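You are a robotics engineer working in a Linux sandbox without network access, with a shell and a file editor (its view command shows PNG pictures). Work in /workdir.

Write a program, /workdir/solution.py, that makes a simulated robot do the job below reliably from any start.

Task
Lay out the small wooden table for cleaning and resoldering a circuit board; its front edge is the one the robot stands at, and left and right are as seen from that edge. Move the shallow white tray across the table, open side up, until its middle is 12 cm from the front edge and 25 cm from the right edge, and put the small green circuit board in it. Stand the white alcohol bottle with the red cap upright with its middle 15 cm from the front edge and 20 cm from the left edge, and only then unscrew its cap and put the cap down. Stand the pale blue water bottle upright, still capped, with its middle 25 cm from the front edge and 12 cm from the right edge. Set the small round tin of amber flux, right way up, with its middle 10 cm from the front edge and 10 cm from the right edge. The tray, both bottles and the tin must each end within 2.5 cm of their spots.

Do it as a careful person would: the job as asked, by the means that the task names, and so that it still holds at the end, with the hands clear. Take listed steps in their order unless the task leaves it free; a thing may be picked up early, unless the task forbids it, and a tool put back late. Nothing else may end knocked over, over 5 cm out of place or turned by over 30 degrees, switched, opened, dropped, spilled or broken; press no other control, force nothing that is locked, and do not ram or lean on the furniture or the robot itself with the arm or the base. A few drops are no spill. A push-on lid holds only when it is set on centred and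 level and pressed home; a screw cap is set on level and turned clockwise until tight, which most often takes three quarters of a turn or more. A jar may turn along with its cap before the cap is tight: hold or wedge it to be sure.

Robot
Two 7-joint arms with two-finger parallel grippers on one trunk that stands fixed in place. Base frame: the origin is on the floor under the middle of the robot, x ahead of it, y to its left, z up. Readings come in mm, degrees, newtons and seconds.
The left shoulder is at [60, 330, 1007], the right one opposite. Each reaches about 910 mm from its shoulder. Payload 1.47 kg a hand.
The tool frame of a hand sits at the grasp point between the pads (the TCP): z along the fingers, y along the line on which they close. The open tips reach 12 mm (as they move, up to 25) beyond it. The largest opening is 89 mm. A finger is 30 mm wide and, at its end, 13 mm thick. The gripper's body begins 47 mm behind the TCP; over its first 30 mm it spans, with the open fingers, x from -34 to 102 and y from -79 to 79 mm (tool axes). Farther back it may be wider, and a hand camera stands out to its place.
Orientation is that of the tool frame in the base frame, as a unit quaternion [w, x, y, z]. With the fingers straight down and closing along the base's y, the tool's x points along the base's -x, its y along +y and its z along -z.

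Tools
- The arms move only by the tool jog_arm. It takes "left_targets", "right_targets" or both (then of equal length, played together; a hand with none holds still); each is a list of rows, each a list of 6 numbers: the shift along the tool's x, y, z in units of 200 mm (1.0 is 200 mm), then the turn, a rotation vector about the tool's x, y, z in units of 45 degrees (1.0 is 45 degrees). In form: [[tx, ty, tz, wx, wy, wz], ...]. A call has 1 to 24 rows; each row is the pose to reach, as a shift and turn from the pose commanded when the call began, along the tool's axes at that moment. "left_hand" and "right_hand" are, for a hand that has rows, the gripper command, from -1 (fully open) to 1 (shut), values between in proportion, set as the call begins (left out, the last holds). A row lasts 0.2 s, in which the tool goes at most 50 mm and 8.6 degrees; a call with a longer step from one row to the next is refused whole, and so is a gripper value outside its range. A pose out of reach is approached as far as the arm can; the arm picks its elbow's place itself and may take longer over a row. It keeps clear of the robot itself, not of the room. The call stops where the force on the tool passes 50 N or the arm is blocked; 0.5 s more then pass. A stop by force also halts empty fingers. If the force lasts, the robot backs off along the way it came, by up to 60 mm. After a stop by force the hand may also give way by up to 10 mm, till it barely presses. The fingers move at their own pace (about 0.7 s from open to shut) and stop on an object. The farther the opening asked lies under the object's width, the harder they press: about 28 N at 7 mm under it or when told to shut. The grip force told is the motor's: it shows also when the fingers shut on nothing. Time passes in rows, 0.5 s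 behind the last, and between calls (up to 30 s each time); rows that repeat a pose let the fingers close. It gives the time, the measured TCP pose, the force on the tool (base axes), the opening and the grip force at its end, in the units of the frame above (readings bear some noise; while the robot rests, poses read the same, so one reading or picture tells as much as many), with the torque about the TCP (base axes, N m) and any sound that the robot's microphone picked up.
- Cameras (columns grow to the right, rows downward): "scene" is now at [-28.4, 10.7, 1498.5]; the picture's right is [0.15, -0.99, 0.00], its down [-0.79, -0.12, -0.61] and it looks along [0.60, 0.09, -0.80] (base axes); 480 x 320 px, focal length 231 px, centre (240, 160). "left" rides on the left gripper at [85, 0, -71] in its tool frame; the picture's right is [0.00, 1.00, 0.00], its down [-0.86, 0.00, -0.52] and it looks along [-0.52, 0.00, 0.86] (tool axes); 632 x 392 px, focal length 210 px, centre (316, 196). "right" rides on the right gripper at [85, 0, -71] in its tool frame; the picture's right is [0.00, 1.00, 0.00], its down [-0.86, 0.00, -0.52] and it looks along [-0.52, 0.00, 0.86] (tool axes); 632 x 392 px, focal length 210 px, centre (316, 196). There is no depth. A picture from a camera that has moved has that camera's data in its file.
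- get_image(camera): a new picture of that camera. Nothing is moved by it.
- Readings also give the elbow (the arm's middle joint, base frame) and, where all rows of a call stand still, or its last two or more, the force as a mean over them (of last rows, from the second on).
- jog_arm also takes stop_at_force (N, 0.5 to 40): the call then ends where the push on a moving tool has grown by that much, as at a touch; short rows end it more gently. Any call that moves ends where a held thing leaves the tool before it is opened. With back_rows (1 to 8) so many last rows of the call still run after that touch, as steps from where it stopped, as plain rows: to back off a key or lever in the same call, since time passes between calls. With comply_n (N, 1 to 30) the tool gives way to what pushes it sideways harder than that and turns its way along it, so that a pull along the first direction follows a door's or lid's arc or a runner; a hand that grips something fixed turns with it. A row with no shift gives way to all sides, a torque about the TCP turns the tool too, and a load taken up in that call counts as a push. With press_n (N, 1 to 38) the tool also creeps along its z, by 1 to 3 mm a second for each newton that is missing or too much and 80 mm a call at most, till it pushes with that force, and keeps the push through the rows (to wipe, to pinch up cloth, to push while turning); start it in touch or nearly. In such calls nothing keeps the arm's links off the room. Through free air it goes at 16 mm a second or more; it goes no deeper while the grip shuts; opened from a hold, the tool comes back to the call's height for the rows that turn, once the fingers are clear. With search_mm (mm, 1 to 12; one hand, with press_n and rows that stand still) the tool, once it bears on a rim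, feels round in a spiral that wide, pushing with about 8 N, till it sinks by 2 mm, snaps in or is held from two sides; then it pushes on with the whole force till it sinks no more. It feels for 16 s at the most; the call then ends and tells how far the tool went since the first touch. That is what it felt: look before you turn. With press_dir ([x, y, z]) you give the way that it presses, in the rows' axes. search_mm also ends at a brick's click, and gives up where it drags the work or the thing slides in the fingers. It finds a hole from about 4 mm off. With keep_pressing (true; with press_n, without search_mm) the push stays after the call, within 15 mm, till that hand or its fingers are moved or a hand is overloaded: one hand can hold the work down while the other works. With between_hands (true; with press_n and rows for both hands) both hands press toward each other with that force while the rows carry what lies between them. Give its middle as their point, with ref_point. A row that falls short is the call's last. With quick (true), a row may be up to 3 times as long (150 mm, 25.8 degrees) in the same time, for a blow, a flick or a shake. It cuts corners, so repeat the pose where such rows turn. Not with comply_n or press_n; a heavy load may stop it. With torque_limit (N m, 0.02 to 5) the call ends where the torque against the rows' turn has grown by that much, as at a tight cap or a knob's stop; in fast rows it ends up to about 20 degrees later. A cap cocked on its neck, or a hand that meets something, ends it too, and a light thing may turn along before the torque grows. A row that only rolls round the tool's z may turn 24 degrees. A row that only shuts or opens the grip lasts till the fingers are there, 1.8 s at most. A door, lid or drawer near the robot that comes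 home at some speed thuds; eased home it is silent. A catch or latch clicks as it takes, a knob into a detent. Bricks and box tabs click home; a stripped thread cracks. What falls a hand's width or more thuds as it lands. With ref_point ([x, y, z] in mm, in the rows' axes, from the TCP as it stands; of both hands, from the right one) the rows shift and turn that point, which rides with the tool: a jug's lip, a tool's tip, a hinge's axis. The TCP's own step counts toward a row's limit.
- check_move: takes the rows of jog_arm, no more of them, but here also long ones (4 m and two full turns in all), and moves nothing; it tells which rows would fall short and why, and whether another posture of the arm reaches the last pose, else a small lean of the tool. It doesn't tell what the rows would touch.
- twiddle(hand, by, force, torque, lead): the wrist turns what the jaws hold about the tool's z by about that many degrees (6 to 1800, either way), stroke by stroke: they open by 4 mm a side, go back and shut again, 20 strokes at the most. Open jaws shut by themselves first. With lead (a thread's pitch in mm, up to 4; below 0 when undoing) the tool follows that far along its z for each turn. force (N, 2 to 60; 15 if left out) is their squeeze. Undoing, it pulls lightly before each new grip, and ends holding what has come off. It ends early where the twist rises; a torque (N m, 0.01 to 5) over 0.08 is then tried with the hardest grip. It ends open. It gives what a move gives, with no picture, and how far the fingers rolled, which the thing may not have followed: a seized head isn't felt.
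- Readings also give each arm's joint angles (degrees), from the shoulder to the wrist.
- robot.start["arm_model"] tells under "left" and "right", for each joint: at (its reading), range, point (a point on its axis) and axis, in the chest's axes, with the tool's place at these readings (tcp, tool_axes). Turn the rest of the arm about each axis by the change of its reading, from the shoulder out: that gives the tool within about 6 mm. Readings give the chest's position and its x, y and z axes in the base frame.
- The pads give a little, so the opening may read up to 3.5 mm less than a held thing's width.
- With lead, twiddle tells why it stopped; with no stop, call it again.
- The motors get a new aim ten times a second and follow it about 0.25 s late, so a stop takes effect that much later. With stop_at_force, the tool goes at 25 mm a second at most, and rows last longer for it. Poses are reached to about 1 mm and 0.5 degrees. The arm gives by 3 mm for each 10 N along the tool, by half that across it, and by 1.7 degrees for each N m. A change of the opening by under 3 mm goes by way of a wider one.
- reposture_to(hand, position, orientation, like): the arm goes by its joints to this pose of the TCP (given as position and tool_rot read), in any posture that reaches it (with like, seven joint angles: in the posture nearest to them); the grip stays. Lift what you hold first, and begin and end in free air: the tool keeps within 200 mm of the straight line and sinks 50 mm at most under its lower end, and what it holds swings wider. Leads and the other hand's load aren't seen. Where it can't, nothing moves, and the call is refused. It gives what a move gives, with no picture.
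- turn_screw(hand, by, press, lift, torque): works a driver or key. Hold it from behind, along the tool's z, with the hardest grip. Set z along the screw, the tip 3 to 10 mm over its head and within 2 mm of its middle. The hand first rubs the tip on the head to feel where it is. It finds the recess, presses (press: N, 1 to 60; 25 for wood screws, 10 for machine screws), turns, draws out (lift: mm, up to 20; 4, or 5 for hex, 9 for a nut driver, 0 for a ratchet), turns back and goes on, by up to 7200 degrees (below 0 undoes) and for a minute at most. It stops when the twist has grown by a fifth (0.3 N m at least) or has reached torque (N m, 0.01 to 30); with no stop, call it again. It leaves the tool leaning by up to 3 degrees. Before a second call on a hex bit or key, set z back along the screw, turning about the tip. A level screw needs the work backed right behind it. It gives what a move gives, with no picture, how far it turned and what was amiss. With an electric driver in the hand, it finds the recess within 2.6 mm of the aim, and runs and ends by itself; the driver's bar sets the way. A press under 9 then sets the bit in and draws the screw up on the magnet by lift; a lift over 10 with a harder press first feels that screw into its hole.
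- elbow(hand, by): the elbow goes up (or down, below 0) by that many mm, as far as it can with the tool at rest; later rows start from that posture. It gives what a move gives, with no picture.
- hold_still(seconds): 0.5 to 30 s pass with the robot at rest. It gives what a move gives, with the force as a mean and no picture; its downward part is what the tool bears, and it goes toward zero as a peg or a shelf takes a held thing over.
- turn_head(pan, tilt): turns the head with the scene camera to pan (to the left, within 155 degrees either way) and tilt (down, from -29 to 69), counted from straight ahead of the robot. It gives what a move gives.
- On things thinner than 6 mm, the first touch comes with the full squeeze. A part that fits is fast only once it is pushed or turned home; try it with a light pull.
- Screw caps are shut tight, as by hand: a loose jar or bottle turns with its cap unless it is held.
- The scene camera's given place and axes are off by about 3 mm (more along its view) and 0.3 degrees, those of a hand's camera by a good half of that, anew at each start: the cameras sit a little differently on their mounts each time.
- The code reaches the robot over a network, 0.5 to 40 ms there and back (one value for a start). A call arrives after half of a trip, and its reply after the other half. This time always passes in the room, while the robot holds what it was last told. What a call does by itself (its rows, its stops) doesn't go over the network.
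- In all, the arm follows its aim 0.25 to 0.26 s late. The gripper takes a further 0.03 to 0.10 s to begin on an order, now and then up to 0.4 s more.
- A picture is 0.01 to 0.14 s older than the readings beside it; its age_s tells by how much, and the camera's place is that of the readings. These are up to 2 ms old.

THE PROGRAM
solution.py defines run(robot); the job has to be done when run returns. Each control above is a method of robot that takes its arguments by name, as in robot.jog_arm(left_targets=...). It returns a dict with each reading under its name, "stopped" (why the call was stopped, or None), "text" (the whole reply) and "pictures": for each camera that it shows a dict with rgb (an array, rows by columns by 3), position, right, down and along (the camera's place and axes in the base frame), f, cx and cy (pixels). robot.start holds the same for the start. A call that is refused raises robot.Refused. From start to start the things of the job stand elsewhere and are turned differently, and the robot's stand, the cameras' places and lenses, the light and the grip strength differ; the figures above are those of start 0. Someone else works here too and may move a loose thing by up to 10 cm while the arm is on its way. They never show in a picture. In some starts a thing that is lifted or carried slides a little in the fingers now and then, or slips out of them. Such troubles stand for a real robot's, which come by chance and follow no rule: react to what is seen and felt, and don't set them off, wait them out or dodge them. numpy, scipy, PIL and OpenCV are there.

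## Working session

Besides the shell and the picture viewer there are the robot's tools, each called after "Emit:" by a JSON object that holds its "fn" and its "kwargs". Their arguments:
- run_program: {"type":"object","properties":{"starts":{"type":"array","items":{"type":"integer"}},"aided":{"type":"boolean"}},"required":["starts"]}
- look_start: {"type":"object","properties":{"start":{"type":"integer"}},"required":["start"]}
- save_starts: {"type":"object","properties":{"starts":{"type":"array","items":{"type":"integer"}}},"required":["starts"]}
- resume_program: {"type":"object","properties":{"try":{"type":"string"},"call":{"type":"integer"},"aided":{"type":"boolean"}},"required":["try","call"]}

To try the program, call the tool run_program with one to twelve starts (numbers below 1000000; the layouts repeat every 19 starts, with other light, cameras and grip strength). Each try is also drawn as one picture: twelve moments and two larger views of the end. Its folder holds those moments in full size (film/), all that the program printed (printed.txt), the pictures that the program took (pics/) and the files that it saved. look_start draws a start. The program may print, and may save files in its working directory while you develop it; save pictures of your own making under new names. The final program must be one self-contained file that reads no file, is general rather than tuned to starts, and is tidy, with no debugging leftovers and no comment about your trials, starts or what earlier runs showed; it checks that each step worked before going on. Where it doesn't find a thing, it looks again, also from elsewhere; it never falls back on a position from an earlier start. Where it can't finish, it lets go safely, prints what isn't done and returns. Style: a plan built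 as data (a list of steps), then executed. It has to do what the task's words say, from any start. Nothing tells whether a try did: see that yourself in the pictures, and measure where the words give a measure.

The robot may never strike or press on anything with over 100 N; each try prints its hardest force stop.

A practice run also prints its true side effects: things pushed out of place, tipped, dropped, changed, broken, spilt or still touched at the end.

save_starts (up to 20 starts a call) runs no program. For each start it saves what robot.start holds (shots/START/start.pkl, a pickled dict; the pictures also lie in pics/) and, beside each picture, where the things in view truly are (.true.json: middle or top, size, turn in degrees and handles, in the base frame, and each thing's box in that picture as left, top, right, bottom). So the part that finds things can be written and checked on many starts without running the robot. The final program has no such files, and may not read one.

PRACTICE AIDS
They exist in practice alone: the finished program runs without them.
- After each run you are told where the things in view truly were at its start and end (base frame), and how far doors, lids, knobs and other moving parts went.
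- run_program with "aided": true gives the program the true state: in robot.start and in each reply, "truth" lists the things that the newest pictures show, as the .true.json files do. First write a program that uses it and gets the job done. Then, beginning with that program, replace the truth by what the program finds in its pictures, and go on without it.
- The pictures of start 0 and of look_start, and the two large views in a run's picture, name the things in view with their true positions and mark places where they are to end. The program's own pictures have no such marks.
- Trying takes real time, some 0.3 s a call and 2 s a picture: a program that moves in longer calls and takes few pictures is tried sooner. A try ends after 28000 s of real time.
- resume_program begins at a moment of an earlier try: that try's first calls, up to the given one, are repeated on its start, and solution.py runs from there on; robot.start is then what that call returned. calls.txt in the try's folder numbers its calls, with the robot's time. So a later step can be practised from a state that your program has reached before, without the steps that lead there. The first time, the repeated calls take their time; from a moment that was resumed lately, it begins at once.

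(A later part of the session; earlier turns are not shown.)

Emit:
{"fn": "run_program", "kwargs": {"starts": [1,2,3,4,5,6,7,8,9,12,15,16], "aided": true}}

```text
start 1: the program ran to its end; ended at 244 s after 179 calls; force stops 0; side effects: none; picture: runs/014_start1/film.png
truly, at the start (base frame, mm): parts tray middle [689.0, 116.0, 768.0], turned -45.0 degrees; side table top [665.0, -212.0, 760.0], turned -45.0 degrees; bare logic board middle [503.0, -119.0, 761.0], turned 28.0 degrees; alcohol bottle middle [521.0, 72.0, 846.0], turned 113.0 degrees; side table middle [693.0, 14.0, 380.0], turned -45.0 degrees; distilled water bottle middle [865.0, -190.0, 846.0], turned -21.0 degrees; flux tin middle [326.0, 21.0, 767.0], turned -83.0 degrees; lid middle [521.0, 72.0, 927.0], turned 113.0 degrees
truly, at the end (base frame, mm): parts tray middle [630.0, -148.0, 768.0], turned -45.0 degrees; side table top [665.0, -212.0, 760.0], turned -45.0 degrees; bare logic board middle [629.0, -147.0, 765.0], turned 135.0 degrees; alcohol bottle middle [515.0, 7.0, 846.0], turned 113.0 degrees; side table middle [693.0, 14.0, 380.0], turned -45.0 degrees; distilled water bottle middle [812.0, -147.0, 846.0], turned -21.0 degrees; flux tin middle [721.0, -269.0, 767.0], turned -139.0 degrees
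1.6
   212.9 jog_arm   R [ 89.6  38.8 226.2 105.   -0. ] J[44, -4, 4, 119, 0, 66, -12] w72.1 g0.1 F[0.5, -0.2, 0.2]   r2.3
set the tin on its spot: the right arm was stopped in row 4 (right hand): the held thing left the tool; the commanded pose is now the measured one
SURVEY {'tin'} cpu 15.7
   214.8 reposture R [284.8 164.6 379.3  73.6  35. ] J[33, -2, -4, 105, 0, 42, 0] w72.1 g0.1 F[0.0, 0.1, -0.7] dq=4.1  r2.4
TRANSFER tin right turn60 w50 lean0 shift0 [540. 100.   0.  45.] cpu 17.2
   218.3 reposture R [ 57.   25.4 227.1 105.1  -0.1] J[51, -6, 2, 120, 0, 66, -8] w72.1 g0.0 F[0.8, 0.0, 0.2] dq=1.6  r3.8
   219.8 jog_arm   R [ 56.1  24.9 227.1 105.1  -0.1] J[51, -6, 2, 121, 0, 66, -8] w72.1 g0.2 F[-1.1, -0.7, -0.3] {'right_hand': -0.62}  r1.5
   221.4 jog_arm   R [ 56.   24.5  85.  105.1  -0.3] J[50, 5, 3, 133, 0, 42, -7] w72.1 g0.0 F[-0.2, 0.1, 0.4]   r2.0
   222.9 jog_arm   R [ 55.8  24.9  47.6 104.7   0.6] J[50, 9, 3, 135, -1, 35, -6] w72.1 g0.0 F[0.0, -0.2, -0.5]   r2.0
   224.3 jog_arm   R [ 56.8  24.7  25.6 105.3  -0.1] J[50, 13, 3, 135, -1, 32, -7] w72.1 g0.0 F[0.5, -0.5, 0.0] {'stop_at_force': 3}  r1.9
   225.4 jog_arm   R [ 56.8  24.7  25.7 105.3  -0.1] J[50, 13, 3, 135, -1, 32, -7] w49.2 g28.1 F[0.0, 0.2, 0.6] {'right_hand': 0.15}  r1.8
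   226.6 jog_arm   R [ 56.4  24.6  51.7 104.7  -0.1] J[50, 9, 3, 134, -1, 36, -6] w49.2 g28.6 F[-0.9, 0.8, -1.0]   r2.1
   231.9 jog_arm   R [405.3  41.6  51.3 101.6   0.1] J[24, 25, -12, 112, 8, 44, -50] w49.2 g27.9 F[1.0, 0.6, 0.4]   r9.0
   234.6 jog_arm   R [540.8  99.1  51.4  45.    0.2] J[19, 50, -21, 72, 18, 61, -4] w49.2 g27.9 F[-0.4, -0.1, -0.7]   r5.4
   236.6 jog_arm   R [539.8  99.3  25.7  45.    0.3] J[19, 52, -20, 73, 19, 58, -4] w49.2 g28.1 F[-0.8, 0.3, 0.2] {'stop_at_force': 3} stopped in row 2 (right hand): the force on the tool changed by as much as was asked; the commanded pose now l r3.3
   237.5 jog_arm   R [539.8  99.3  25.6  45.    0.2] J[19, 52, -20, 73, 19, 58, -4] w71.9 g0.2 F[-0.2, -0.6, 0.8] {'right_hand': -0.62}  r1.3
   239.6 jog_arm   R [538.9  99.3 226.8  45.    0.2] J[16, 44, -21, 52, 14, 86, -1] w71.9 g0.0 F[-1.0, 0.4, -0.6]   r2.5
SURVEY {'water bottle', 'alcohol bottle', 'tin', 'tray', 'board'} cpu 18.0
   241.5 reposture R [286.1 164.3 380.3  73.5  35.1] J[33, -2, -5, 105, 0, 42, 0] w71.9 g0.1 F[0.1, 0.4, 0.8] dq=4.8  r2.1
   244.1 reposture R [ 428.7 -306.1  400.2   63.3   35. ] J[-49, -43, 0, 131, 33, 79, -70] w71.9 g0.1 F[0.0, 0.1, 0.5] dq=1.8  r2.7
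the table is laid out

start 2: the program ran to its end; ended at 200 s after 142 calls; force stops 0; side effects: none; picture: runs/014_start2/film.png
truly, at the start (base frame, mm): parts tray middle [500.0, 52.0, 768.0], turned -45.0 degrees; side table top [629.0, -177.0, 760.0], turned -45.0 degrees; bare logic board middle [416.0, -50.0, 761.0], turned -32.0 degrees; alcohol bottle middle [473.0, 224.0, 846.0], turned 178.0 degrees; side table middle [658.0, 49.0, 380.0], turned -45.0 degrees; distilled water bottle middle [639.0, 185.0, 846.0], turned -38.0 degrees; flux tin middle [379.0, 93.0, 767.0], turned 61.0 degrees; lid middle [473.0, 224.0, 927.0], turned 178.0 degrees; lid middle [639.0, 185.0, 927.0], turned -39.0 degrees
truly, at the end (base frame, mm): parts tray middle [595.0, -114.0, 768.0], turned -45.0 degrees; side table top [629.0, -177.0, 760.0], turned -45.0 degrees; bare logic board middle [592.0, -114.0, 765.0], turned -46.0 degrees; alcohol bottle middle [482.0, 44.0, 846.0], turned 162.0 degrees; side table middle [658.0, 49.0, 380.0], turned -45.0 degrees; distilled water bottle middle [781.0, -113.0, 846.0], turned -67.0 degrees; flux tin middle [687.0, -233.0, 767.0], turned 45.0 degrees
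] {'stop_at_force': 3} stopped in row 2 (right hand): the force on the tool changed by as much as was asked; the commanded pose now l r4.1
   171.7 jog_arm   R [515.5 241.7 184.8  60.3  45.2] J[23, 32, -6, 98, 8, 5, -4] w66.6 g0.1 F[-0.1, 0.2, 0.3] {'right_hand': -0.51}  r2.2
   173.1 jog_arm   R [493.9 205.1 230.4  60.2  45.3] J[25, 21, -8, 108, 7, 6, -3] w66.6 g0.1 F[1.1, -0.1, 0.2]   r1.9
TRANSFER tin right turn30 w50 lean15 shift0 [540. 100.   0.  45.] cpu 13.0
   176.0 reposture R [ 87.7  99.9 228.2  74.9  15.4] J[53, -2, 3, 119, -9, 48, 31] w66.6 g0.1 F[-0.4, 0.7, -1.3] dq=5.8  r3.8
   176.9 jog_arm   R [ 88.1 100.8 229.2  74.9  15. ] J[53, -1, 3, 119, -8, 49, 31] w72.2 g0.0 F[-1.2, -0.3, 0.4] {'right_hand': -0.62}  r1.2
   178.6 jog_arm   R [ 88.9 100.8  86.4  74.9  15. ] J[57, 11, -2, 129, -13, 26, 36] w72.2 g0.0 F[-0.3, 0.5, 0.8]   r2.3
   180.1 jog_arm   R [ 90.3 110.3  50.1  74.9  15. ] J[57, 17, -3, 128, -14, 21, 37] w72.2 g0.1 F[0.4, 0.2, 0.3]   r2.1
   181.5 jog_arm   R [ 91.7 115.2  26.5  74.9  14.9] J[57, 21, -3, 127, -15, 18, 38] w72.2 g0.1 F[0.6, 0.3, 0.2] {'stop_at_force': 3}  r2.0
   182.6 jog_arm   R [ 91.7 115.1  27.7  75.4  14.9] J[56, 21, -3, 127, -15, 18, 37] w50.0 g28.2 F[0.1, 0.1, 0.0] {'right_hand': 0.15}  r2.0
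   183.7 jog_arm   R [ 92.  115.2  53.8  74.9  15.2] J[57, 18, -3, 127, -15, 22, 37] w50.0 g28.0 F[-0.9, -0.2, 0.0]   r2.1
   189.0 jog_arm   R [376.6  41.6  55.1  78.4  14.7] J[21, 12, -1, 135, 11, 19, -23] w50.0 g28.4 F[0.4, -1.2, -0.1]   r8.9
   191.4 jog_arm   R [541.8 101.5  54.   60.1  15.1] J[14, 33, -6, 102, 10, 30, -14] w50.0 g28.0 F[-0.2, -0.9, -1.1]   r5.0
   193.5 jog_arm   R [540.8 102.1  27.8  59.9  15.2] J[15, 36, -7, 103, 13, 27, -16] w50.0 g28.3 F[-0.6, -0.2, -0.5] {'stop_at_force': 3} stopped in row 2 (right hand): the force on the tool changed by as much as was asked; the commanded pose now l r3.7
   194.6 jog_arm   R [540.7 102.2  27.8  60.1  15.2] J[15, 36, -7, 103, 13, 27, -16] w72.1 g0.1 F[0.5, -0.1, -0.5] {'right_hand': -0.62}  r1.6
   196.5 jog_arm   R [533.9  87.6 229.   59.9  15.2] J[17, 18, -10, 96, 6, 52, -11] w72.1 g0.0 F[-0.2, 0.3, 0.1]   r2.1
SURVEY {'board', 'tray', 'water bottle', 'tin', 'alcohol bottle'} cpu 13.9
   197.7 reposture R [295.  174.6 380.1  77.2  34.9] J[31, -2, 1, 105, -1, 42, 1] w72.1 g0.0 F[0.8, 0.2, -0.7] dq=1.4  r1.6
   199.9 reposture R [ 470.2 -286.   400.5   67.1   35.1] J[-40, -44, -3, 132, 30, 77, -67] w72.1 g0.2 F[0.0, 0.8, 0.8] dq=3.6  r2.9
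the table is laid out

start 3: the program ran to its end; ended at 140 s after 149 calls; force stops 0; side effects: none; picture: runs/014_start3/film.png
truly, at the start (base frame, mm): parts tray middle [506.0, 92.0, 768.0], turned -45.0 degrees; side table top [665.0, -141.0, 760.0], turned -45.0 degrees; bare logic board middle [421.0, 30.0, 761.0], turned 137.0 degrees; alcohol bottle middle [469.0, 211.0, 846.0], turned -133.0 degrees; side table middle [693.0, 85.0, 380.0], turned -45.0 degrees; distilled water bottle middle [776.0, -43.0, 846.0], turned -130.0 degrees; flux tin middle [375.0, 132.0, 767.0], turned -70.0 degrees; lid middle [469.0, 211.0, 927.0], turned -133.0 degrees
truly, at the end (base frame, mm): parts tray middle [629.0, -75.0, 768.0], turned -45.0 degrees; side table top [665.0, -141.0, 760.0], turned -45.0 degrees; bare logic board middle [628.0, -74.0, 765.0], turned 135.0 degrees; alcohol bottle middle [519.0, 77.0, 846.0], turned -148.0 degrees; side table middle [693.0, 85.0, 380.0], turned -45.0 degrees; distilled water bottle middle [776.0, -43.0, 846.0], turned -130.0 degrees; flux tin middle [375.0, 132.0, 767.0], turned -70.0 degrees
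[186.8  91.5 268.3  75.   84.9] J[122, 83, -98, 148, -15, -57, 91] w88.8 g0.0 F[-0.1, -0.1, -1.2] {'right_hand': -1.0}  r1.9
unscrew the cap of the alcohol bottle and put it down: there is no room to take the alcohol bottle
SURVEY {'alcohol bottle'} cpu 8.1
   117.8 reposture R [312.3 195.1 209.2  61.5  62.9] J[84, 36, -58, 122, -6, -24, 43] w88.8 g0.1 F[-0.3, -0.2, -0.3] dq=0.8  r2.5
   119.8 reposture R [288.3 126.3 379.9  78.3  35.1] J[49, -2, -15, 105, -1, 42, 0] w88.8 g0.1 F[-0.1, 0.1, 0.4] dq=15.5  r2.7
UNSCREW alcohol bottle right turn30 w69 lean85 shift0 left turn270 w35 lean0 shift0 cpu 8.3
   123.2 reposture R [186.4  91.4 268.4  75.1  85.2] J[122, 84, -98, 148, -15, -57, 91] w88.8 g0.1 F[-0.4, 0.2, -0.3] dq=84.7  r4.6
   123.9 jog_arm   R [186.7  91.3 269.1  75.1  85.2] J[122, 83, -98, 148, -15, -57, 91] w88.8 g0.1 F[-0.6, -0.1, 0.2] {'right_hand': -1.0}  r1.1
unscrew the cap of the alcohol bottle and put it down: there is no room to take the alcohol bottle
SURVEY {'alcohol bottle'} cpu 8.5
   125.8 reposture R [312.5 195.4 209.1  61.7  63. ] J[84, 36, -57, 122, -6, -24, 43] w88.8 g0.1 F[-0.6, -0.2, 0.5] dq=0.9  r2.8
   127.9 reposture R [287.9 126.7 380.4  78.   35.1] J[46, -2, -12, 105, -1, 42, 1] w88.8 g0.0 F[-0.2, -0.5, -0.9] dq=12.6  r2.7
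UNSCREW alcohol bottle right turn30 w69 lean85 shift0 left turn270 w35 lean0 shift0 cpu 8.8
   132.3 reposture R [186.4  91.3 269.   74.7  85. ] J[122, 83, -98, 148, -15, -56, 91] w88.8 g0.1 F[-0.1, 0.5, 0.2] dq=84.6  r5.6
   133.0 jog_arm   R [186.4  91.3 269.   74.8  84.9] J[122, 83, -98, 148, -15, -56, 91] w88.8 g0.1 F[1.2, 0.4, 0.5] {'right_hand': -1.0}  r1.0
unscrew the cap of the alcohol bottle and put it down: there is no room to take the alcohol bottle
SURVEY {'alcohol bottle'} cpu 9.0
   134.9 reposture R [310.5 195.1 208.7  61.8  62.6] J[84, 35, -56, 122, -5, -24, 41] w88.8 g0.1 F[0.1, -0.5, 0.2] dq=3.3  r2.4
   137.0 reposture R [287.7 126.1 380.6  78.1  35. ] J[41, -2, -8, 105, 0, 42, 0] w88.8 g0.0 F[0.2, 0.7, 0.4] dq=8.2  r2.8
SURVEY {'board', 'alcohol bottle', 'water bottle', 'tin', 'tray'} cpu 9.2
   138.0 reposture R [288.  126.7 379.9  78.2  35. ] J[41, -1, -8, 105, 0, 42, 0] w88.8 g0.0 F[0.0, -0.1, -0.7] dq=8.2  r1.3
   140.4 reposture R [ 468.7 -330.4  399.8   68.3   35. ] J[-39, -44, -2, 132, 30, 77, -67] w88.8 g0.1 F[-0.4, -0.1, 0.6] dq=3.4  r3.0
not done: unscrew the cap of the alcohol bottle and put it down
not done: set the water bottle on its spot
not done: set the tin on its spot

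start 4: the program ran to its end; ended at 208 s after 143 calls; force stops 0; side effects: none; picture: runs/014_start4/film.png
truly, at the start (base frame, mm): parts tray middle [656.0, 70.0, 768.0], turned -45.0 degrees; side table top [665.0, -212.0, 760.0], turned -45.0 degrees; bare logic board middle [490.0, -91.0, 761.0], turned 39.0 degrees; alcohol bottle middle [515.0, 164.0, 846.0], turned 87.0 degrees; side table middle [693.0, 14.0, 380.0], turned -45.0 degrees; distilled water bottle middle [902.0, -118.0, 846.0], turned -24.0 degrees; flux tin middle [416.0, 66.0, 767.0], turned 56.0 degrees; lid middle [515.0, 164.0, 927.0], turned 87.0 degrees
truly, at the end (base frame, mm): parts tray middle [630.0, -149.0, 768.0], turned -45.0 degrees; side table top [665.0, -212.0, 760.0], turned -45.0 degrees; bare logic board middle [629.0, -148.0, 765.0], turned 135.0 degrees; alcohol bottle middle [518.0, 6.0, 846.0], turned 72.0 degrees; side table middle [693.0, 14.0, 380.0], turned -45.0 degrees; distilled water bottle middle [814.0, -148.0, 846.0], turned -24.0 degrees; flux tin middle [720.0, -269.0, 767.0], turned 26.0 degrees
28.1 F[0.2, -0.3, -0.8] {'stop_at_force': 3} stopped in row 2 (right hand): the force on the tool changed by as much as was asked; the commanded pose now l r3.7
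   176.7 jog_arm   R [514.2 241.3 177.8  59.6  60.1] J[11, 40, 4, 99, 0, -18, -3] w66.7 g0.0 F[0.1, 0.0, 0.8] {'right_hand': -0.51}  r1.7
   178.1 jog_arm   R [486.3 195.6 229.4  59.6  60. ] J[10, 25, 4, 113, 0, -18, -2] w66.7 g0.1 F[-0.3, -0.3, -0.1]   r1.9
TRANSFER tin right turn30 w50 lean15 shift0 [540. 100.   0.  45.] cpu 12.1
   182.4 reposture R [ 84.  108.  229.1  74.9  15. ] J[39, -1, 11, 119, -7, 48, 24] w66.7 g0.0 F[0.0, 0.1, -0.2] dq=13.6  r5.2
   183.4 jog_arm   R [ 84.  108.  229.1  74.9  15. ] J[39, -1, 11, 119, -7, 48, 24] w71.6 g0.1 F[0.1, 0.8, -0.1] {'right_hand': -0.62}  r1.4
   185.0 jog_arm   R [ 83.5 109.3  87.4  75.   15. ] J[39, 12, 10, 129, -16, 26, 32] w71.9 g0.0 F[-0.1, -0.2, -0.4]   r2.4
   186.7 jog_arm   R [ 86.7 115.7  48.6  75.   15. ] J[40, 18, 8, 128, -20, 21, 35] w71.5 g0.0 F[-0.2, 0.6, -0.2]   r2.0
   188.0 jog_arm   R [ 88.7 122.1  27.5  75.   15. ] J[41, 22, 7, 127, -22, 19, 37] w71.5 g0.0 F[0.6, -0.4, 0.4] {'stop_at_force': 3}  r2.0
   189.2 jog_arm   R [ 88.7 122.2  27.7  74.9  15. ] J[41, 22, 7, 127, -22, 19, 37] w49.9 g28.4 F[0.1, -0.9, -0.1] {'right_hand': 0.15}  r1.8
   190.3 jog_arm   R [ 88.  123.1  54.8  74.9  15. ] J[40, 18, 8, 126, -19, 23, 34] w49.9 g27.4 F[-0.4, -0.1, 0.0]   r2.2
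   196.3 jog_arm   R [487.6  61.9  53.6  48.5  15.4] J[10, 28, -3, 112, 0, 25, 4] w49.9 g27.9 F[0.6, 0.1, 0.0]   r11.0
   197.4 jog_arm   R [539.1  99.7  55.1  45.2  14.7] J[9, 38, -4, 94, 2, 33, 5] w49.9 g27.4 F[0.3, -0.1, 0.1]   r2.7
   199.5 jog_arm   R [539.7 100.   27.8  45.4  14.8] J[9, 41, -4, 94, 2, 30, 5] w49.9 g27.9 F[-0.3, -0.8, 0.2] {'stop_at_force': 3} stopped in row 2 (right hand): the force on the tool changed by as much as was asked; the commanded pose now l r3.9
   200.4 jog_arm   R [539.6 100.   27.7  45.4  14.8] J[8, 41, -4, 94, 2, 30, 4] w72.3 g0.0 F[0.3, 0.1, 1.2] {'right_hand': -0.62}  r1.2
   202.7 jog_arm   R [530.2  89.9 228.3  45.4  14.8] J[9, 24, -4, 87, 0, 55, 5] w72.3 g0.1 F[0.1, -0.2, 0.1]   r2.9
SURVEY {'alcohol bottle', 'tin', 'water bottle', 'board', 'tray'} cpu 12.9
   204.8 reposture R [287.1 164.5 378.9  73.5  35.1] J[21, -1, 7, 105, 1, 42, -1] w72.3 g0.0 F[0.3, -1.1, 0.7] dq=7.6  r2.4
   207.7 reposture R [ 428.9 -305.2  400.1   63.7   34.9] J[-49, -43, 1, 131, 33, 79, -70] w72.3 g0.1 F[0.5, 0.9, 0.4] dq=1.7  r3.3
the table is laid out

start 5: the program ran to its end; ended at 258 s after 194 calls; force stops 0; side effects: none; picture: runs/014_start5/film.png
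truly, at the start (base frame, mm): parts tray middle [520.0, 11.0, 768.0], turned -45.0 degrees; side table top [629.0, -177.0, 760.0], turned -45.0 degrees; bare logic board middle [482.0, -80.0, 761.0], turned -158.0 degrees; alcohol bottle middle [562.0, 229.0, 846.0], turned -161.0 degrees; side table middle [658.0, 50.0, 380.0], turned -45.0 degrees; distilled water bottle middle [749.0, 70.0, 846.0], turned -44.0 degrees; flux tin middle [425.0, 196.0, 767.0], turned 49.0 degrees; lid middle [562.0, 229.0, 927.0], turned -161.0 degrees; lid middle [749.0, 70.0, 927.0], turned -44.0 degrees
truly, at the end (base frame, mm): parts tray middle [595.0, -113.0, 768.0], turned -45.0 degrees; side table top [629.0, -177.0, 760.0], turned -45.0 degrees; bare logic board middle [595.0, -113.0, 765.0], turned -46.0 degrees; alcohol bottle middle [482.0, 42.0, 846.0], turned -175.0 degrees; side table middle [658.0, 50.0, 380.0], turned -45.0 degrees; distilled water bottle middle [780.0, -114.0, 846.0], turned -61.0 degrees; flux tin middle [687.0, -234.0, 767.0], turned 4.0 degrees
4.7 g28.1 F[-0.4, 0.3, -1.0] {'stop_at_force': 3} stopped in row 2 (right hand): the force on the tool changed by as much as was asked; the commanded pose now l r3.8
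   226.4 jog_arm   R [515.7 243.2 185.   60.1  45.1] J[22, 33, -6, 97, 4, 5, 0] w66.4 g0.0 F[0.0, 0.8, 0.1] {'right_hand': -0.51}  r1.8
   227.7 jog_arm   R [494.5 207.2 231.8  60.1  45.2] J[24, 21, -7, 107, 3, 7, 0] w66.4 g0.1 F[0.6, 0.7, -0.2]   r2.1
TRANSFER tin right turn60 w50 lean0 shift0 [540. 100.   0.  45.] cpu 16.4
   232.2 reposture R [ 51.3 218.3 227.5 105.3  -0. ] J[54, 36, 2, 64, -2, 80, -4] w66.4 g0.1 F[1.3, 0.2, 0.6] dq=2.1  r5.0
   233.1 jog_arm   R [ 51.7 218.3 227.4 105.3  -0. ] J[54, 36, 2, 64, -2, 80, -4] w71.6 g0.0 F[0.0, 0.5, 0.0] {'right_hand': -0.62}  r1.3
   234.8 jog_arm   R [ 52.4 219.3  85.6 104.6   0.2] J[53, 40, 3, 80, -2, 60, -4] w71.6 g0.4 F[0.3, -0.5, 0.6]   r2.0
   236.3 jog_arm   R [ 51.6 216.6  47.7 105.3   0.1] J[53, 43, 3, 82, -2, 55, -4] w71.6 g0.0 F[0.3, 0.0, 0.6]   r1.8
   237.8 jog_arm   R [ 52.6 218.2  24.5 105.1  -0.1] J[53, 45, 3, 82, -2, 53, -4] w71.6 g0.0 F[0.7, -0.1, 0.1] {'stop_at_force': 3}  r1.9
   238.9 jog_arm   R [ 52.9 218.6  24.9 104.6  -0.1] J[53, 45, 3, 82, -2, 53, -3] w49.3 g28.7 F[0.2, 0.5, 1.1] {'right_hand': 0.15}  r1.8
   240.0 jog_arm   R [ 51.5 219.3  51.7 105.2  -0.1] J[54, 43, 1, 81, -1, 56, -4] w49.3 g27.8 F[-0.1, 0.0, 0.1]   r1.8
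   245.3 jog_arm   R [224.   40.1  50.6  52.7   0.1] J[53, 12, -15, 131, 5, 37, 26] w49.3 g28.6 F[-1.0, 0.9, -0.7]   r9.6
   249.1 jog_arm   R [540.3  98.9  51.8  59.9   0.2] J[23, 43, -19, 84, 15, 56, -15] w49.3 g28.2 F[0.5, -0.5, 0.3]   r6.9
   251.1 jog_arm   R [541.3  99.5  25.1  59.9   0.2] J[22, 45, -18, 84, 16, 53, -15] w48.5 g28.2 F[-0.1, -0.1, 1.5] {'stop_at_force': 3} stopped in row 2 (right hand): the force on the tool changed by as much as was asked; the commanded pose now l r3.6
   252.2 jog_arm   R [541.1  99.5  23.9  59.9   0.2] J[22, 45, -18, 84, 16, 53, -15] w72.1 g0.0 F[0.6, -0.3, -0.8] {'right_hand': -0.62}  r1.4
   254.3 jog_arm   R [543.4 100.1 229.5  59.9   0. ] J[20, 36, -19, 65, 11, 81, -12] w72.1 g0.1 F[0.4, -0.4, 0.8]   r2.5
SURVEY {'water bottle', 'tin', 'tray', 'alcohol bottle', 'board'} cpu 17.3
   255.9 reposture R [296.1 173.9 379.9  77.1  34.8] J[37, -1, -5, 104, 0, 42, 1] w72.1 g0.1 F[0.3, 0.8, -0.5] dq=4.8  r1.7
   258.2 reposture R [ 471.  -286.2  400.1   67.1   35.2] J[-40, -44, -3, 132, 30, 77, -67] w72.1 g0.0 F[-0.5, 0.0, 0.0] dq=3.8  r2.5
the table is laid out

start 6: the program ran to its end; ended at 197 s after 145 calls; force stops 0; side effects: none; picture: runs/014_start6/film.png
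truly, at the start (base frame, mm): parts tray middle [490.0, -13.0, 768.0], turned -45.0 degrees; side table top [629.0, -177.0, 760.0], turned -45.0 degrees; bare logic board middle [468.0, -86.0, 761.0], turned -45.0 degrees; alcohol bottle middle [424.0, 107.0, 846.0], turned -10.0 degrees; side table middle [658.0, 50.0, 380.0], turned -45.0 degrees; distilled water bottle middle [805.0, -85.0, 846.0], turned -147.0 degrees; flux tin middle [347.0, 49.0, 767.0], turned -131.0 degrees; lid middle [424.0, 107.0, 927.0], turned -10.0 degrees
truly, at the end (base frame, mm): parts tray middle [595.0, -113.0, 768.0], turned -45.0 degrees; side table top [629.0, -177.0, 760.0], turned -45.0 degrees; bare logic board middle [594.0, -113.0, 765.0], turned -45.0 degrees; alcohol bottle middle [483.0, 46.0, 846.0], turned -10.0 degrees; side table middle [658.0, 50.0, 380.0], turned -45.0 degrees; distilled water bottle middle [777.0, -111.0, 846.0], turned -147.0 degrees; flux tin middle [687.0, -232.0, 767.0], turned -177.0 degrees
0 F[0.1, 0.6, -1.8] {'stop_at_force': 3} stopped in row 2 (right hand): the force on the tool changed by as much as was asked; the commanded pose now l r3.4
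   168.8 jog_arm   R [513.9 241.3 184.2  59.7  45.1] J[18, 32, -2, 98, -6, 5, 8] w66.8 g0.1 F[0.6, -0.5, 0.2] {'right_hand': -0.51}  r2.2
   169.9 jog_arm   R [492.  204.1 232.9  59.7  45.1] J[19, 20, -2, 108, -6, 7, 8] w66.8 g0.0 F[0.1, 0.3, -0.4]   r1.7
TRANSFER tin right turn60 w50 lean0 shift0 [540. 100.   0.  45.] cpu 10.9
   172.9 reposture R [100.7  59.  227.4 105.    0.4] J[42, 0, 11, 114, 0, 66, -7] w66.8 g0.1 F[1.7, 0.5, 0.4] dq=10.6  r3.5
   173.8 jog_arm   R [100.4  59.  227.6 105.1   0.4] J[42, 0, 11, 113, 0, 66, -7] w72.0 g0.1 F[0.1, -0.1, -0.1] {'right_hand': -0.62}  r1.3
   175.6 jog_arm   R [102.5  58.   85.3 105.   -0.5] J[42, 11, 11, 125, -3, 45, -5] w72.0 g0.0 F[0.1, -0.1, 0.0]   r2.5
   177.1 jog_arm   R [101.6  60.8  46.7 105.1   0.3] J[42, 16, 10, 127, -5, 38, -4] w72.0 g0.2 F[-0.4, 0.4, -0.3]   r1.9
   178.4 jog_arm   R [ 99.2  58.7  24.7 105.1   0.3] J[43, 18, 10, 128, -6, 34, -3] w72.0 g0.1 F[0.2, -0.6, 0.1] {'stop_at_force': 3}  r1.8
   179.6 jog_arm   R [ 99.2  58.4  24.8 104.7  -0.1] J[43, 18, 10, 127, -5, 35, -3] w48.9 g28.3 F[-0.3, 0.2, 0.0] {'right_hand': 0.15}  r1.9
   180.7 jog_arm   R [100.7  58.7  51.5 104.7  -0.1] J[42, 15, 11, 127, -4, 39, -4] w48.9 g27.8 F[-0.3, 0.0, -0.7]   r2.2
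   186.1 jog_arm   R [423.4  42.7  53.4  89.6   0.3] J[21, 22, -6, 116, 3, 42, -31] w48.9 g27.9 F[0.0, -0.2, -0.6]   r9.9
   188.0 jog_arm   R [538.4  99.6  51.7  60.3   0.1] J[16, 42, -10, 84, 9, 55, -11] w48.9 g27.5 F[0.7, 0.4, -1.3]   r3.9
   190.1 jog_arm   R [539.5 100.7  25.   59.7   0.1] J[16, 44, -10, 84, 8, 52, -11] w48.9 g28.3 F[0.2, 0.2, 0.3] {'stop_at_force': 3} stopped in row 2 (right hand): the force on the tool changed by as much as was asked; the commanded pose now l r3.4
   191.0 jog_arm   R [538.9  99.8  25.1  59.7   0.1] J[16, 44, -10, 85, 8, 52, -11] w72.1 g0.1 F[-0.5, 0.3, 0.8] {'right_hand': -0.62}  r1.3
   193.1 jog_arm   R [539.6 100.4 226.1  59.7   0.2] J[16, 34, -10, 67, 6, 79, -9] w72.1 g0.1 F[0.6, 0.5, 0.4]   r2.5
SURVEY {'tray', 'tin', 'board', 'water bottle', 'alcohol bottle'} cpu 11.8
   194.7 reposture R [296.1 174.4 380.2  77.6  34.7] J[33, -1, 0, 104, 0, 42, 0] w72.1 g0.1 F[-0.6, 0.4, 0.0] dq=0.5  r1.9
   197.0 reposture R [ 470.8 -286.   400.2   67.4   35.2] J[-40, -43, -3, 131, 30, 77, -67] w72.1 g0.0 F[0.4, 0.7, 0.4] dq=3.6  r2.7
the table is laid out

start 7: the program ran to its end; ended at 210 s after 161 calls; force stops 0; side effects: none; picture: runs/014_start7/film.png
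truly, at the start (base frame, mm): parts tray middle [599.0, 18.0, 768.0], turned -45.0 degrees; side table top [665.0, -212.0, 760.0], turned -45.0 degrees; bare logic board middle [446.0, -92.0, 761.0], turned -29.0 degrees; alcohol bottle middle [510.0, -27.0, 846.0], turned -37.0 degrees; side table middle [693.0, 14.0, 380.0], turned -45.0 degrees; distilled water bottle middle [845.0, -167.0, 846.0], turned 152.0 degrees; flux tin middle [405.0, 93.0, 767.0], turned 110.0 degrees; lid middle [510.0, -27.0, 927.0], turned -37.0 degrees
truly, at the end (base frame, mm): parts tray middle [631.0, -148.0, 768.0], turned -45.0 degrees; side table top [665.0, -212.0, 760.0], turned -45.0 degrees; bare logic board middle [629.0, -148.0, 765.0], turned -45.0 degrees; alcohol bottle middle [514.0, 6.0, 846.0], turned -38.0 degrees; side table middle [693.0, 14.0, 380.0], turned -45.0 degrees; distilled water bottle middle [812.0, -149.0, 846.0], turned 151.0 degrees; flux tin middle [720.0, -272.0, 767.0], turned 79.0 degrees
4.8 g28.1 F[1.0, 0.1, -2.7] {'stop_at_force': 3} stopped in row 2 (right hand): the force on the tool changed by as much as was asked; the commanded pose now l r3.8
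   181.1 jog_arm   R [514.8 242.2 184.6  60.3  45. ] J[11, 37, 3, 90, 0, 8, -3] w66.9 g0.0 F[-0.7, 0.2, -0.8] {'right_hand': -0.51}  r2.3
   182.4 jog_arm   R [494.8 205.9 230.3  60.3  45. ] J[10, 25, 4, 100, 1, 9, -4] w66.9 g0.0 F[0.5, 0.6, 0.0]   r1.8
TRANSFER tin right turn30 w50 lean15 shift0 [540. 100.   0.  45.] cpu 11.6
   185.3 reposture R [ 56.  118.9 228.9  74.9  15.3] J[45, 2, 9, 116, -9, 49, 28] w66.9 g0.0 F[-0.2, -0.2, -0.4] dq=11.5  r3.4
   186.2 jog_arm   R [ 56.9 119.1 229.5  74.9  15.1] J[45, 2, 9, 116, -8, 49, 28] w71.8 g0.1 F[-1.0, 0.6, 0.3] {'right_hand': -0.62}  r1.2
   187.8 jog_arm   R [ 56.1 118.4  85.7  74.9  14.9] J[45, 14, 8, 126, -15, 27, 35] w71.8 g0.1 F[-0.3, -0.4, 0.1]   r2.0
   189.2 jog_arm   R [ 60.8 128.6  49.7  75.5  15. ] J[46, 20, 6, 124, -19, 23, 37] w71.8 g0.1 F[-0.4, 0.3, -0.4]   r2.1
   190.6 jog_arm   R [ 60.8 135.7  27.3  75.   14.9] J[47, 24, 4, 123, -21, 21, 39] w71.8 g0.0 F[-0.3, 0.3, -0.5] {'stop_at_force': 3}  r2.1
   191.7 jog_arm   R [ 60.8 135.9  27.4  75.   14.9] J[47, 24, 4, 123, -21, 21, 39] w49.5 g28.0 F[0.2, -0.5, 0.2] {'right_hand': 0.15}  r1.8
   192.9 jog_arm   R [ 59.8 132.8  54.1  75.   15.1] J[45, 20, 6, 124, -18, 24, 37] w49.5 g28.2 F[-0.1, 0.1, 0.1]   r2.1
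   198.2 jog_arm   R [418.6  41.9  56.6  59.5  14.9] J[13, 19, -2, 125, 4, 21, -7] w49.5 g28.1 F[0.3, 0.8, -0.1]   r9.3
   199.9 jog_arm   R [543.4 100.5  54.   45.3  15.1] J[13, 39, -9, 94, 7, 33, 1] w49.5 g28.4 F[-0.6, 0.0, 0.0]   r3.7
   201.9 jog_arm   R [543.9 100.2  27.5  45.4  15.2] J[12, 41, -8, 94, 8, 30, 0] w49.5 g27.6 F[0.6, 0.2, 0.4] {'stop_at_force': 3} stopped in row 2 (right hand): the force on the tool changed by as much as was asked; the commanded pose now l r3.4
   202.8 jog_arm   R [543.6 100.   26.5  45.4  15.2] J[12, 42, -8, 94, 8, 30, 0] w72.0 g0.1 F[0.6, 0.0, 0.2] {'right_hand': -0.62}  r1.3
   204.8 jog_arm   R [531.7  88.9 229.8  45.3  15.1] J[14, 24, -10, 87, 3, 55, 3] w72.0 g0.0 F[0.8, -0.4, -0.5]   r2.4
SURVEY {'tray', 'water bottle', 'board', 'alcohol bottle', 'tin'} cpu 12.3
   206.8 reposture R [287.4 165.1 379.6  73.5  35. ] J[27, -1, 1, 104, 0, 42, 0] w72.0 g0.1 F[0.8, -0.1, -0.4] dq=1.4  r2.5
   209.9 reposture R [ 429.2 -305.2  400.1   63.4   35.1] J[-48, -43, 0, 131, 33, 79, -69] w72.0 g0.1 F[-0.1, 0.5, 0.3] dq=1.1  r3.3
the table is laid out

start 8: the program ran to its end; ended at 194 s after 142 calls; force stops 0; side effects: none; picture: runs/014_start8/film.png
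truly, at the start (base frame, mm): parts tray middle [492.0, -27.0, 768.0], turned -45.0 degrees; side table top [629.0, -177.0, 760.0], turned -45.0 degrees; bare logic board middle [462.0, -80.0, 761.0], turned -45.0 degrees; alcohol bottle middle [504.0, 155.0, 846.0], turned 91.0 degrees; side table middle [658.0, 50.0, 380.0], turned -45.0 degrees; distilled water bottle middle [844.0, -69.0, 846.0], turned 109.0 degrees; flux tin middle [371.0, 15.0, 767.0], turned -40.0 degrees; lid middle [504.0, 155.0, 927.0], turned 91.0 degrees
truly, at the end (base frame, mm): parts tray middle [594.0, -112.0, 768.0], turned -45.0 degrees; side table top [629.0, -177.0, 760.0], turned -45.0 degrees; bare logic board middle [594.0, -114.0, 765.0], turned -45.0 degrees; alcohol bottle middle [481.0, 42.0, 846.0], turned 76.0 degrees; side table middle [658.0, 50.0, 380.0], turned -45.0 degrees; distilled water bottle middle [781.0, -116.0, 846.0], turned 109.0 degrees; flux tin middle [688.0, -233.0, 767.0], turned -86.0 degrees
mmanded pose now l r4.2
   162.7 jog_arm   R [516.  239.8 179.7  60.   60.3] J[21, 36, -4, 106, 5, -22, -2] w66.8 g0.1 F[-0.5, 0.4, 0.5] {'right_hand': -0.51}  r2.0
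   163.8 jog_arm   R [489.6 193.2 228.5  59.8  60.2] J[22, 22, -4, 119, 6, -21, -2] w66.8 g0.1 F[0.3, 0.6, 0.0]   r1.7
TRANSFER tin right turn60 w50 lean0 shift0 [540. 100.   0.  45.] cpu 10.0
   166.2 reposture R [329.5 230.9 367.6  79.1  55.5] J[38, 5, -7, 113, 1, 7, -7] w66.8 g0.2 F[0.0, 0.5, -0.2] dq=4.1  r2.8
   168.2 reposture R [141.1  52.  227.1 105.    0. ] J[44, -2, 4, 116, 0, 66, -12] w66.8 g0.2 F[-0.4, -0.3, 0.4] dq=3.7  r2.8
   169.1 jog_arm   R [141.4  52.2 227.3 104.8   0.1] J[44, -2, 4, 116, 0, 66, -12] w71.7 g0.0 F[0.3, 0.4, 0.6] {'right_hand': -0.62}  r1.4
   170.8 jog_arm   R [140.9  51.4  85.6 104.8   0. ] J[44, 9, 4, 128, -1, 43, -11] w71.7 g0.0 F[-0.5, 0.8, 0.8]   r2.3
   172.2 jog_arm   R [143.3  53.7  47.2 105.5  -0.2] J[47, 14, 0, 129, 0, 38, -13] w71.7 g0.0 F[-0.1, -0.1, 0.4]   r1.6
   173.6 jog_arm   R [141.4  52.2  24.5 105.   -0.1] J[48, 16, 0, 130, 0, 34, -12] w71.7 g0.1 F[0.5, 0.7, -0.1] {'stop_at_force': 3}  r2.2
   174.9 jog_arm   R [141.4  52.2  24.5 105.   -0.1] J[47, 16, 1, 130, 0, 34, -12] w49.3 g27.8 F[-0.1, 0.9, -0.5] {'right_hand': 0.15}  r2.1
   176.0 jog_arm   R [141.7  51.9  52.  105.   -0.1] J[47, 13, 1, 129, 0, 38, -12] w49.3 g28.4 F[0.7, 0.0, -0.8]   r2.2
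   181.3 jog_arm   R [434.1  39.5  51.1  82.6   0.1] J[28, 23, -15, 115, 8, 43, -29] w49.3 g27.6 F[0.8, -0.3, -1.1]   r9.4
   183.1 jog_arm   R [540.8 101.2  51.7  59.9   0.2] J[21, 43, -17, 83, 14, 56, -14] w49.3 g28.1 F[0.2, -0.2, 0.2]   r3.7
   185.2 jog_arm   R [540.7 100.7  24.5  59.8   0.1] J[21, 45, -16, 84, 14, 53, -14] w49.3 g27.6 F[-0.8, 0.0, 1.1] {'stop_at_force': 3} stopped in row 2 (right hand): the force on the tool changed by as much as was asked; the commanded pose now l r3.6
   186.1 jog_arm   R [540.7 100.6  24.4  59.8   0.1] J[21, 45, -16, 84, 14, 53, -14] w71.8 g0.0 F[-0.1, 0.2, -0.3] {'right_hand': -0.62}  r1.2
   188.4 jog_arm   R [538.9  99.7 228.2  59.8   0.2] J[20, 34, -17, 67, 10, 80, -11] w72.5 g0.2 F[-0.5, 0.3, 0.6]   r2.4
SURVEY {'tray', 'tin', 'alcohol bottle', 'water bottle', 'board'} cpu 10.9
   190.7 reposture R [297.2 174.7 379.4  77.5  34.8] J[36, -1, -4, 104, 0, 42, 0] w72.0 g0.0 F[0.3, -0.6, 1.1] dq=3.5  r2.6
   193.7 reposture R [ 470.9 -285.3  400.    67.3   34.9] J[-40, -43, -2, 131, 30, 78, -67] w72.0 g0.0 F[0.4, 0.1, 0.1] dq=3.2  r3.2
the table is laid out

start 9: the program ran to its end; ended at 237 s after 161 calls; force stops 0; side effects: none; picture: runs/014_start9/film.png
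truly, at the start (base frame, mm): parts tray middle [471.0, 75.0, 768.0], turned -45.0 degrees; side table top [629.0, -106.0, 760.0], turned -45.0 degrees; bare logic board middle [394.0, 25.0, 761.0], turned -152.0 degrees; alcohol bottle middle [523.0, 319.0, 846.0], turned -136.0 degrees; side table middle [658.0, 120.0, 380.0], turned -45.0 degrees; distilled water bottle middle [789.0, 144.0, 846.0], turned -19.0 degrees; flux tin middle [431.0, 218.0, 767.0], turned -46.0 degrees; lid middle [523.0, 319.0, 927.0], turned -136.0 degrees
truly, at the end (base frame, mm): parts tray middle [596.0, -43.0, 768.0], turned -45.0 degrees; side table top [629.0, -106.0, 760.0], turned -45.0 degrees; bare logic board middle [595.0, -44.0, 765.0], turned 135.0 degrees; alcohol bottle middle [481.0, 114.0, 846.0], turned -165.0 degrees; side table middle [658.0, 120.0, 380.0], turned -45.0 degrees; distilled water bottle middle [779.0, -43.0, 846.0], turned -34.0 degrees; flux tin middle [688.0, -163.0, 767.0], turned -106.0 degrees
se now li r3.9
   198.8 jog_arm   L [511.8 247.9 182.6  14.7  45.2] J[23, 44, 6, 78, -3, 12, -2] w66.7 g0.2 F[0.4, 0.2, 0.8] {'left_hand': -0.51}  r1.8
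   200.3 jog_arm   L [471.  236.8 231.7  14.8  45.2] J[21, 32, 7, 90, -3, 13, -2] w66.7 g0.0 F[-0.2, 0.9, 0.1]   r1.6
TRANSFER tin right turn75 w50 lean0 shift0 [540. 100.   0.  45.] cpu 13.3
   205.1 reposture L [-198.   331.3  399.5   36.    35.3] J[-54, -44, -2, 132, 31, 77, -68] w66.7 g0.0 F[0.3, -0.8, -0.4] dq=2.3  r5.9
   208.4 reposture R [ 90.5 188.4 227.4 119.9  -0. ] J[54, 43, 3, 52, -2, 85, -18] w88.5 g0.0 F[-0.6, 0.6, -0.2] dq=2.7  r3.8
   210.0 jog_arm   R [ 90.5 188.5 227.7 119.9   0.2] J[54, 43, 3, 52, -2, 85, -18] w71.6 g0.0 F[0.2, -0.2, -0.9] {'right_hand': -0.62}  r2.0
   212.5 jog_arm   R [ 90.1 189.8  85.9 119.9   0.1] J[55, 45, 1, 71, -1, 64, -19] w71.6 g0.2 F[0.5, 0.3, -0.5]   r3.0
   214.8 jog_arm   R [ 91.  188.6  46.8 120.5  -0.2] J[55, 48, 1, 73, -1, 59, -19] w71.6 g0.1 F[0.4, -0.3, 0.8]   r2.7
   216.2 jog_arm   R [ 90.1 187.9  24.9 119.9  -0.2] J[55, 50, 1, 74, -1, 57, -18] w71.6 g0.1 F[-0.7, -0.8, -0.7] {'stop_at_force': 3}  r1.7
   217.3 jog_arm   R [ 90.2 187.9  25.  119.9  -0.2] J[55, 50, 1, 74, -1, 57, -18] w49.8 g28.7 F[-0.6, -0.2, 0.0] {'right_hand': 0.15}  r1.7
   218.4 jog_arm   R [ 90.4 188.6  51.1 119.9   0.2] J[55, 47, 1, 74, -1, 59, -18] w49.8 g28.5 F[-0.4, 0.3, -0.1]   r2.0
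   223.8 jog_arm   R [359.6  39.7  50.8 134.    0.1] J[33, 22, -4, 116, 2, 42, -62] w49.8 g27.7 F[-0.6, -0.2, -1.0]   r8.8
   227.2 jog_arm   R [539.8 100.4  51.9  60.1   0.2] J[27, 46, -17, 79, 15, 58, -8] w49.8 g27.6 F[0.1, -0.1, 0.2]   r6.0
   229.3 jog_arm   R [540.  100.2  25.2  60.1   0.2] J[27, 48, -17, 79, 15, 55, -8] w49.8 g27.6 F[0.1, -0.7, 0.4] {'stop_at_force': 3} stopped in row 2 (right hand): the force on the tool changed by as much as was asked; the commanded pose now l r3.4
   230.4 jog_arm   R [540.6 100.5  25.   60.1   0.1] J[27, 48, -17, 79, 15, 55, -8] w72.0 g0.1 F[-0.2, 0.1, 0.0] {'right_hand': -0.62}  r1.6
   232.7 jog_arm   R [542.3 100.3 228.1  60.1   0. ] J[24, 40, -17, 59, 11, 83, -6] w72.0 g0.2 F[0.2, -0.4, -0.1]   r2.7
SURVEY {'tin', 'water bottle', 'alcohol bottle', 'board', 'tray'} cpu 14.2
   234.5 reposture R [298.8 132.6 380.2  81.6  35.2] J[41, -2, -4, 105, -1, 42, 1] w72.0 g0.0 F[0.0, 0.5, 0.3] dq=4.2  r2.2
   236.9 reposture R [ 509.1 -312.   400.2   71.9   34.9] J[-38, -44, -1, 131, 31, 78, -68] w72.0 g0.2 F[0.3, -0.4, -0.6] dq=1.1  r3.0
the table is laid out

start 12: the program ran to its end; ended at 214 s after 157 calls; force stops 0; side effects: none; picture: runs/014_start12/film.png
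truly, at the start (base frame, mm): parts tray middle [580.0, 91.0, 768.0], turned -45.0 degrees; side table top [629.0, -177.0, 760.0], turned -45.0 degrees; bare logic board middle [497.0, 39.0, 761.0], turned 50.0 degrees; alcohol bottle middle [437.0, 215.0, 846.0], turned 148.0 degrees; side table middle [658.0, 50.0, 380.0], turned -45.0 degrees; distilled water bottle middle [656.0, 180.0, 846.0], turned -77.0 degrees; flux tin middle [341.0, 92.0, 767.0], turned 115.0 degrees; lid middle [437.0, 215.0, 927.0], turned 148.0 degrees; lid middle [656.0, 180.0, 927.0], turned -77.0 degrees
truly, at the end (base frame, mm): parts tray middle [596.0, -112.0, 768.0], turned -45.0 degrees; side table top [629.0, -177.0, 760.0], turned -45.0 degrees; bare logic board middle [595.0, -113.0, 765.0], turned 134.0 degrees; alcohol bottle middle [481.0, 42.0, 846.0], turned 134.0 degrees; side table middle [658.0, 50.0, 380.0], turned -45.0 degrees; distilled water bottle middle [781.0, -113.0, 846.0], turned -106.0 degrees; flux tin middle [686.0, -234.0, 767.0], turned 70.0 degrees
0.4, -3.1] {'stop_at_force': 3} stopped in row 2 (right hand): the force on the tool changed by as much as was asked; the commanded pose now l r4.2
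   185.0 jog_arm   R [516.3 243.9 182.7  60.3  45.2] J[24, 33, -7, 97, 10, 5, -6] w66.7 g0.0 F[-0.1, -0.8, 1.2] {'right_hand': -0.51}  r1.6
   186.1 jog_arm   R [495.4 207.7 231.4  60.2  45.3] J[27, 22, -10, 107, 9, 7, -4] w66.7 g0.0 F[-0.2, 0.4, 0.0]   r1.6
TRANSFER tin right turn60 w50 lean0 shift0 [540. 100.   0.  45.] cpu 14.1
   189.3 reposture R [ 65.6  85.5 227.  105.1   0.1] J[53, 6, 4, 106, 0, 68, -4] w66.7 g0.1 F[-0.4, 0.0, -0.1] dq=3.6  r3.9
   190.2 jog_arm   R [ 65.7  85.6 227.  105.1   0.1] J[53, 6, 4, 106, 0, 68, -4] w71.7 g0.0 F[-0.3, 0.0, -0.3] {'right_hand': -0.62}  r1.4
   191.8 jog_arm   R [ 67.4  85.7  86.3 105.1  -0.3] J[56, 16, 0, 118, 0, 46, -4] w71.7 g0.1 F[1.0, 0.8, -0.3]   r2.3
   193.3 jog_arm   R [ 66.2  85.8  47.8 105.   -0.1] J[56, 20, 1, 119, 0, 41, -3] w71.7 g0.2 F[0.5, 0.3, -0.1]   r1.8
   194.7 jog_arm   R [ 66.4  85.5  24.  105.   -0.1] J[56, 23, 1, 120, -1, 37, -3] w71.7 g0.0 F[-0.4, -0.1, 0.2] {'stop_at_force': 3}  r2.0
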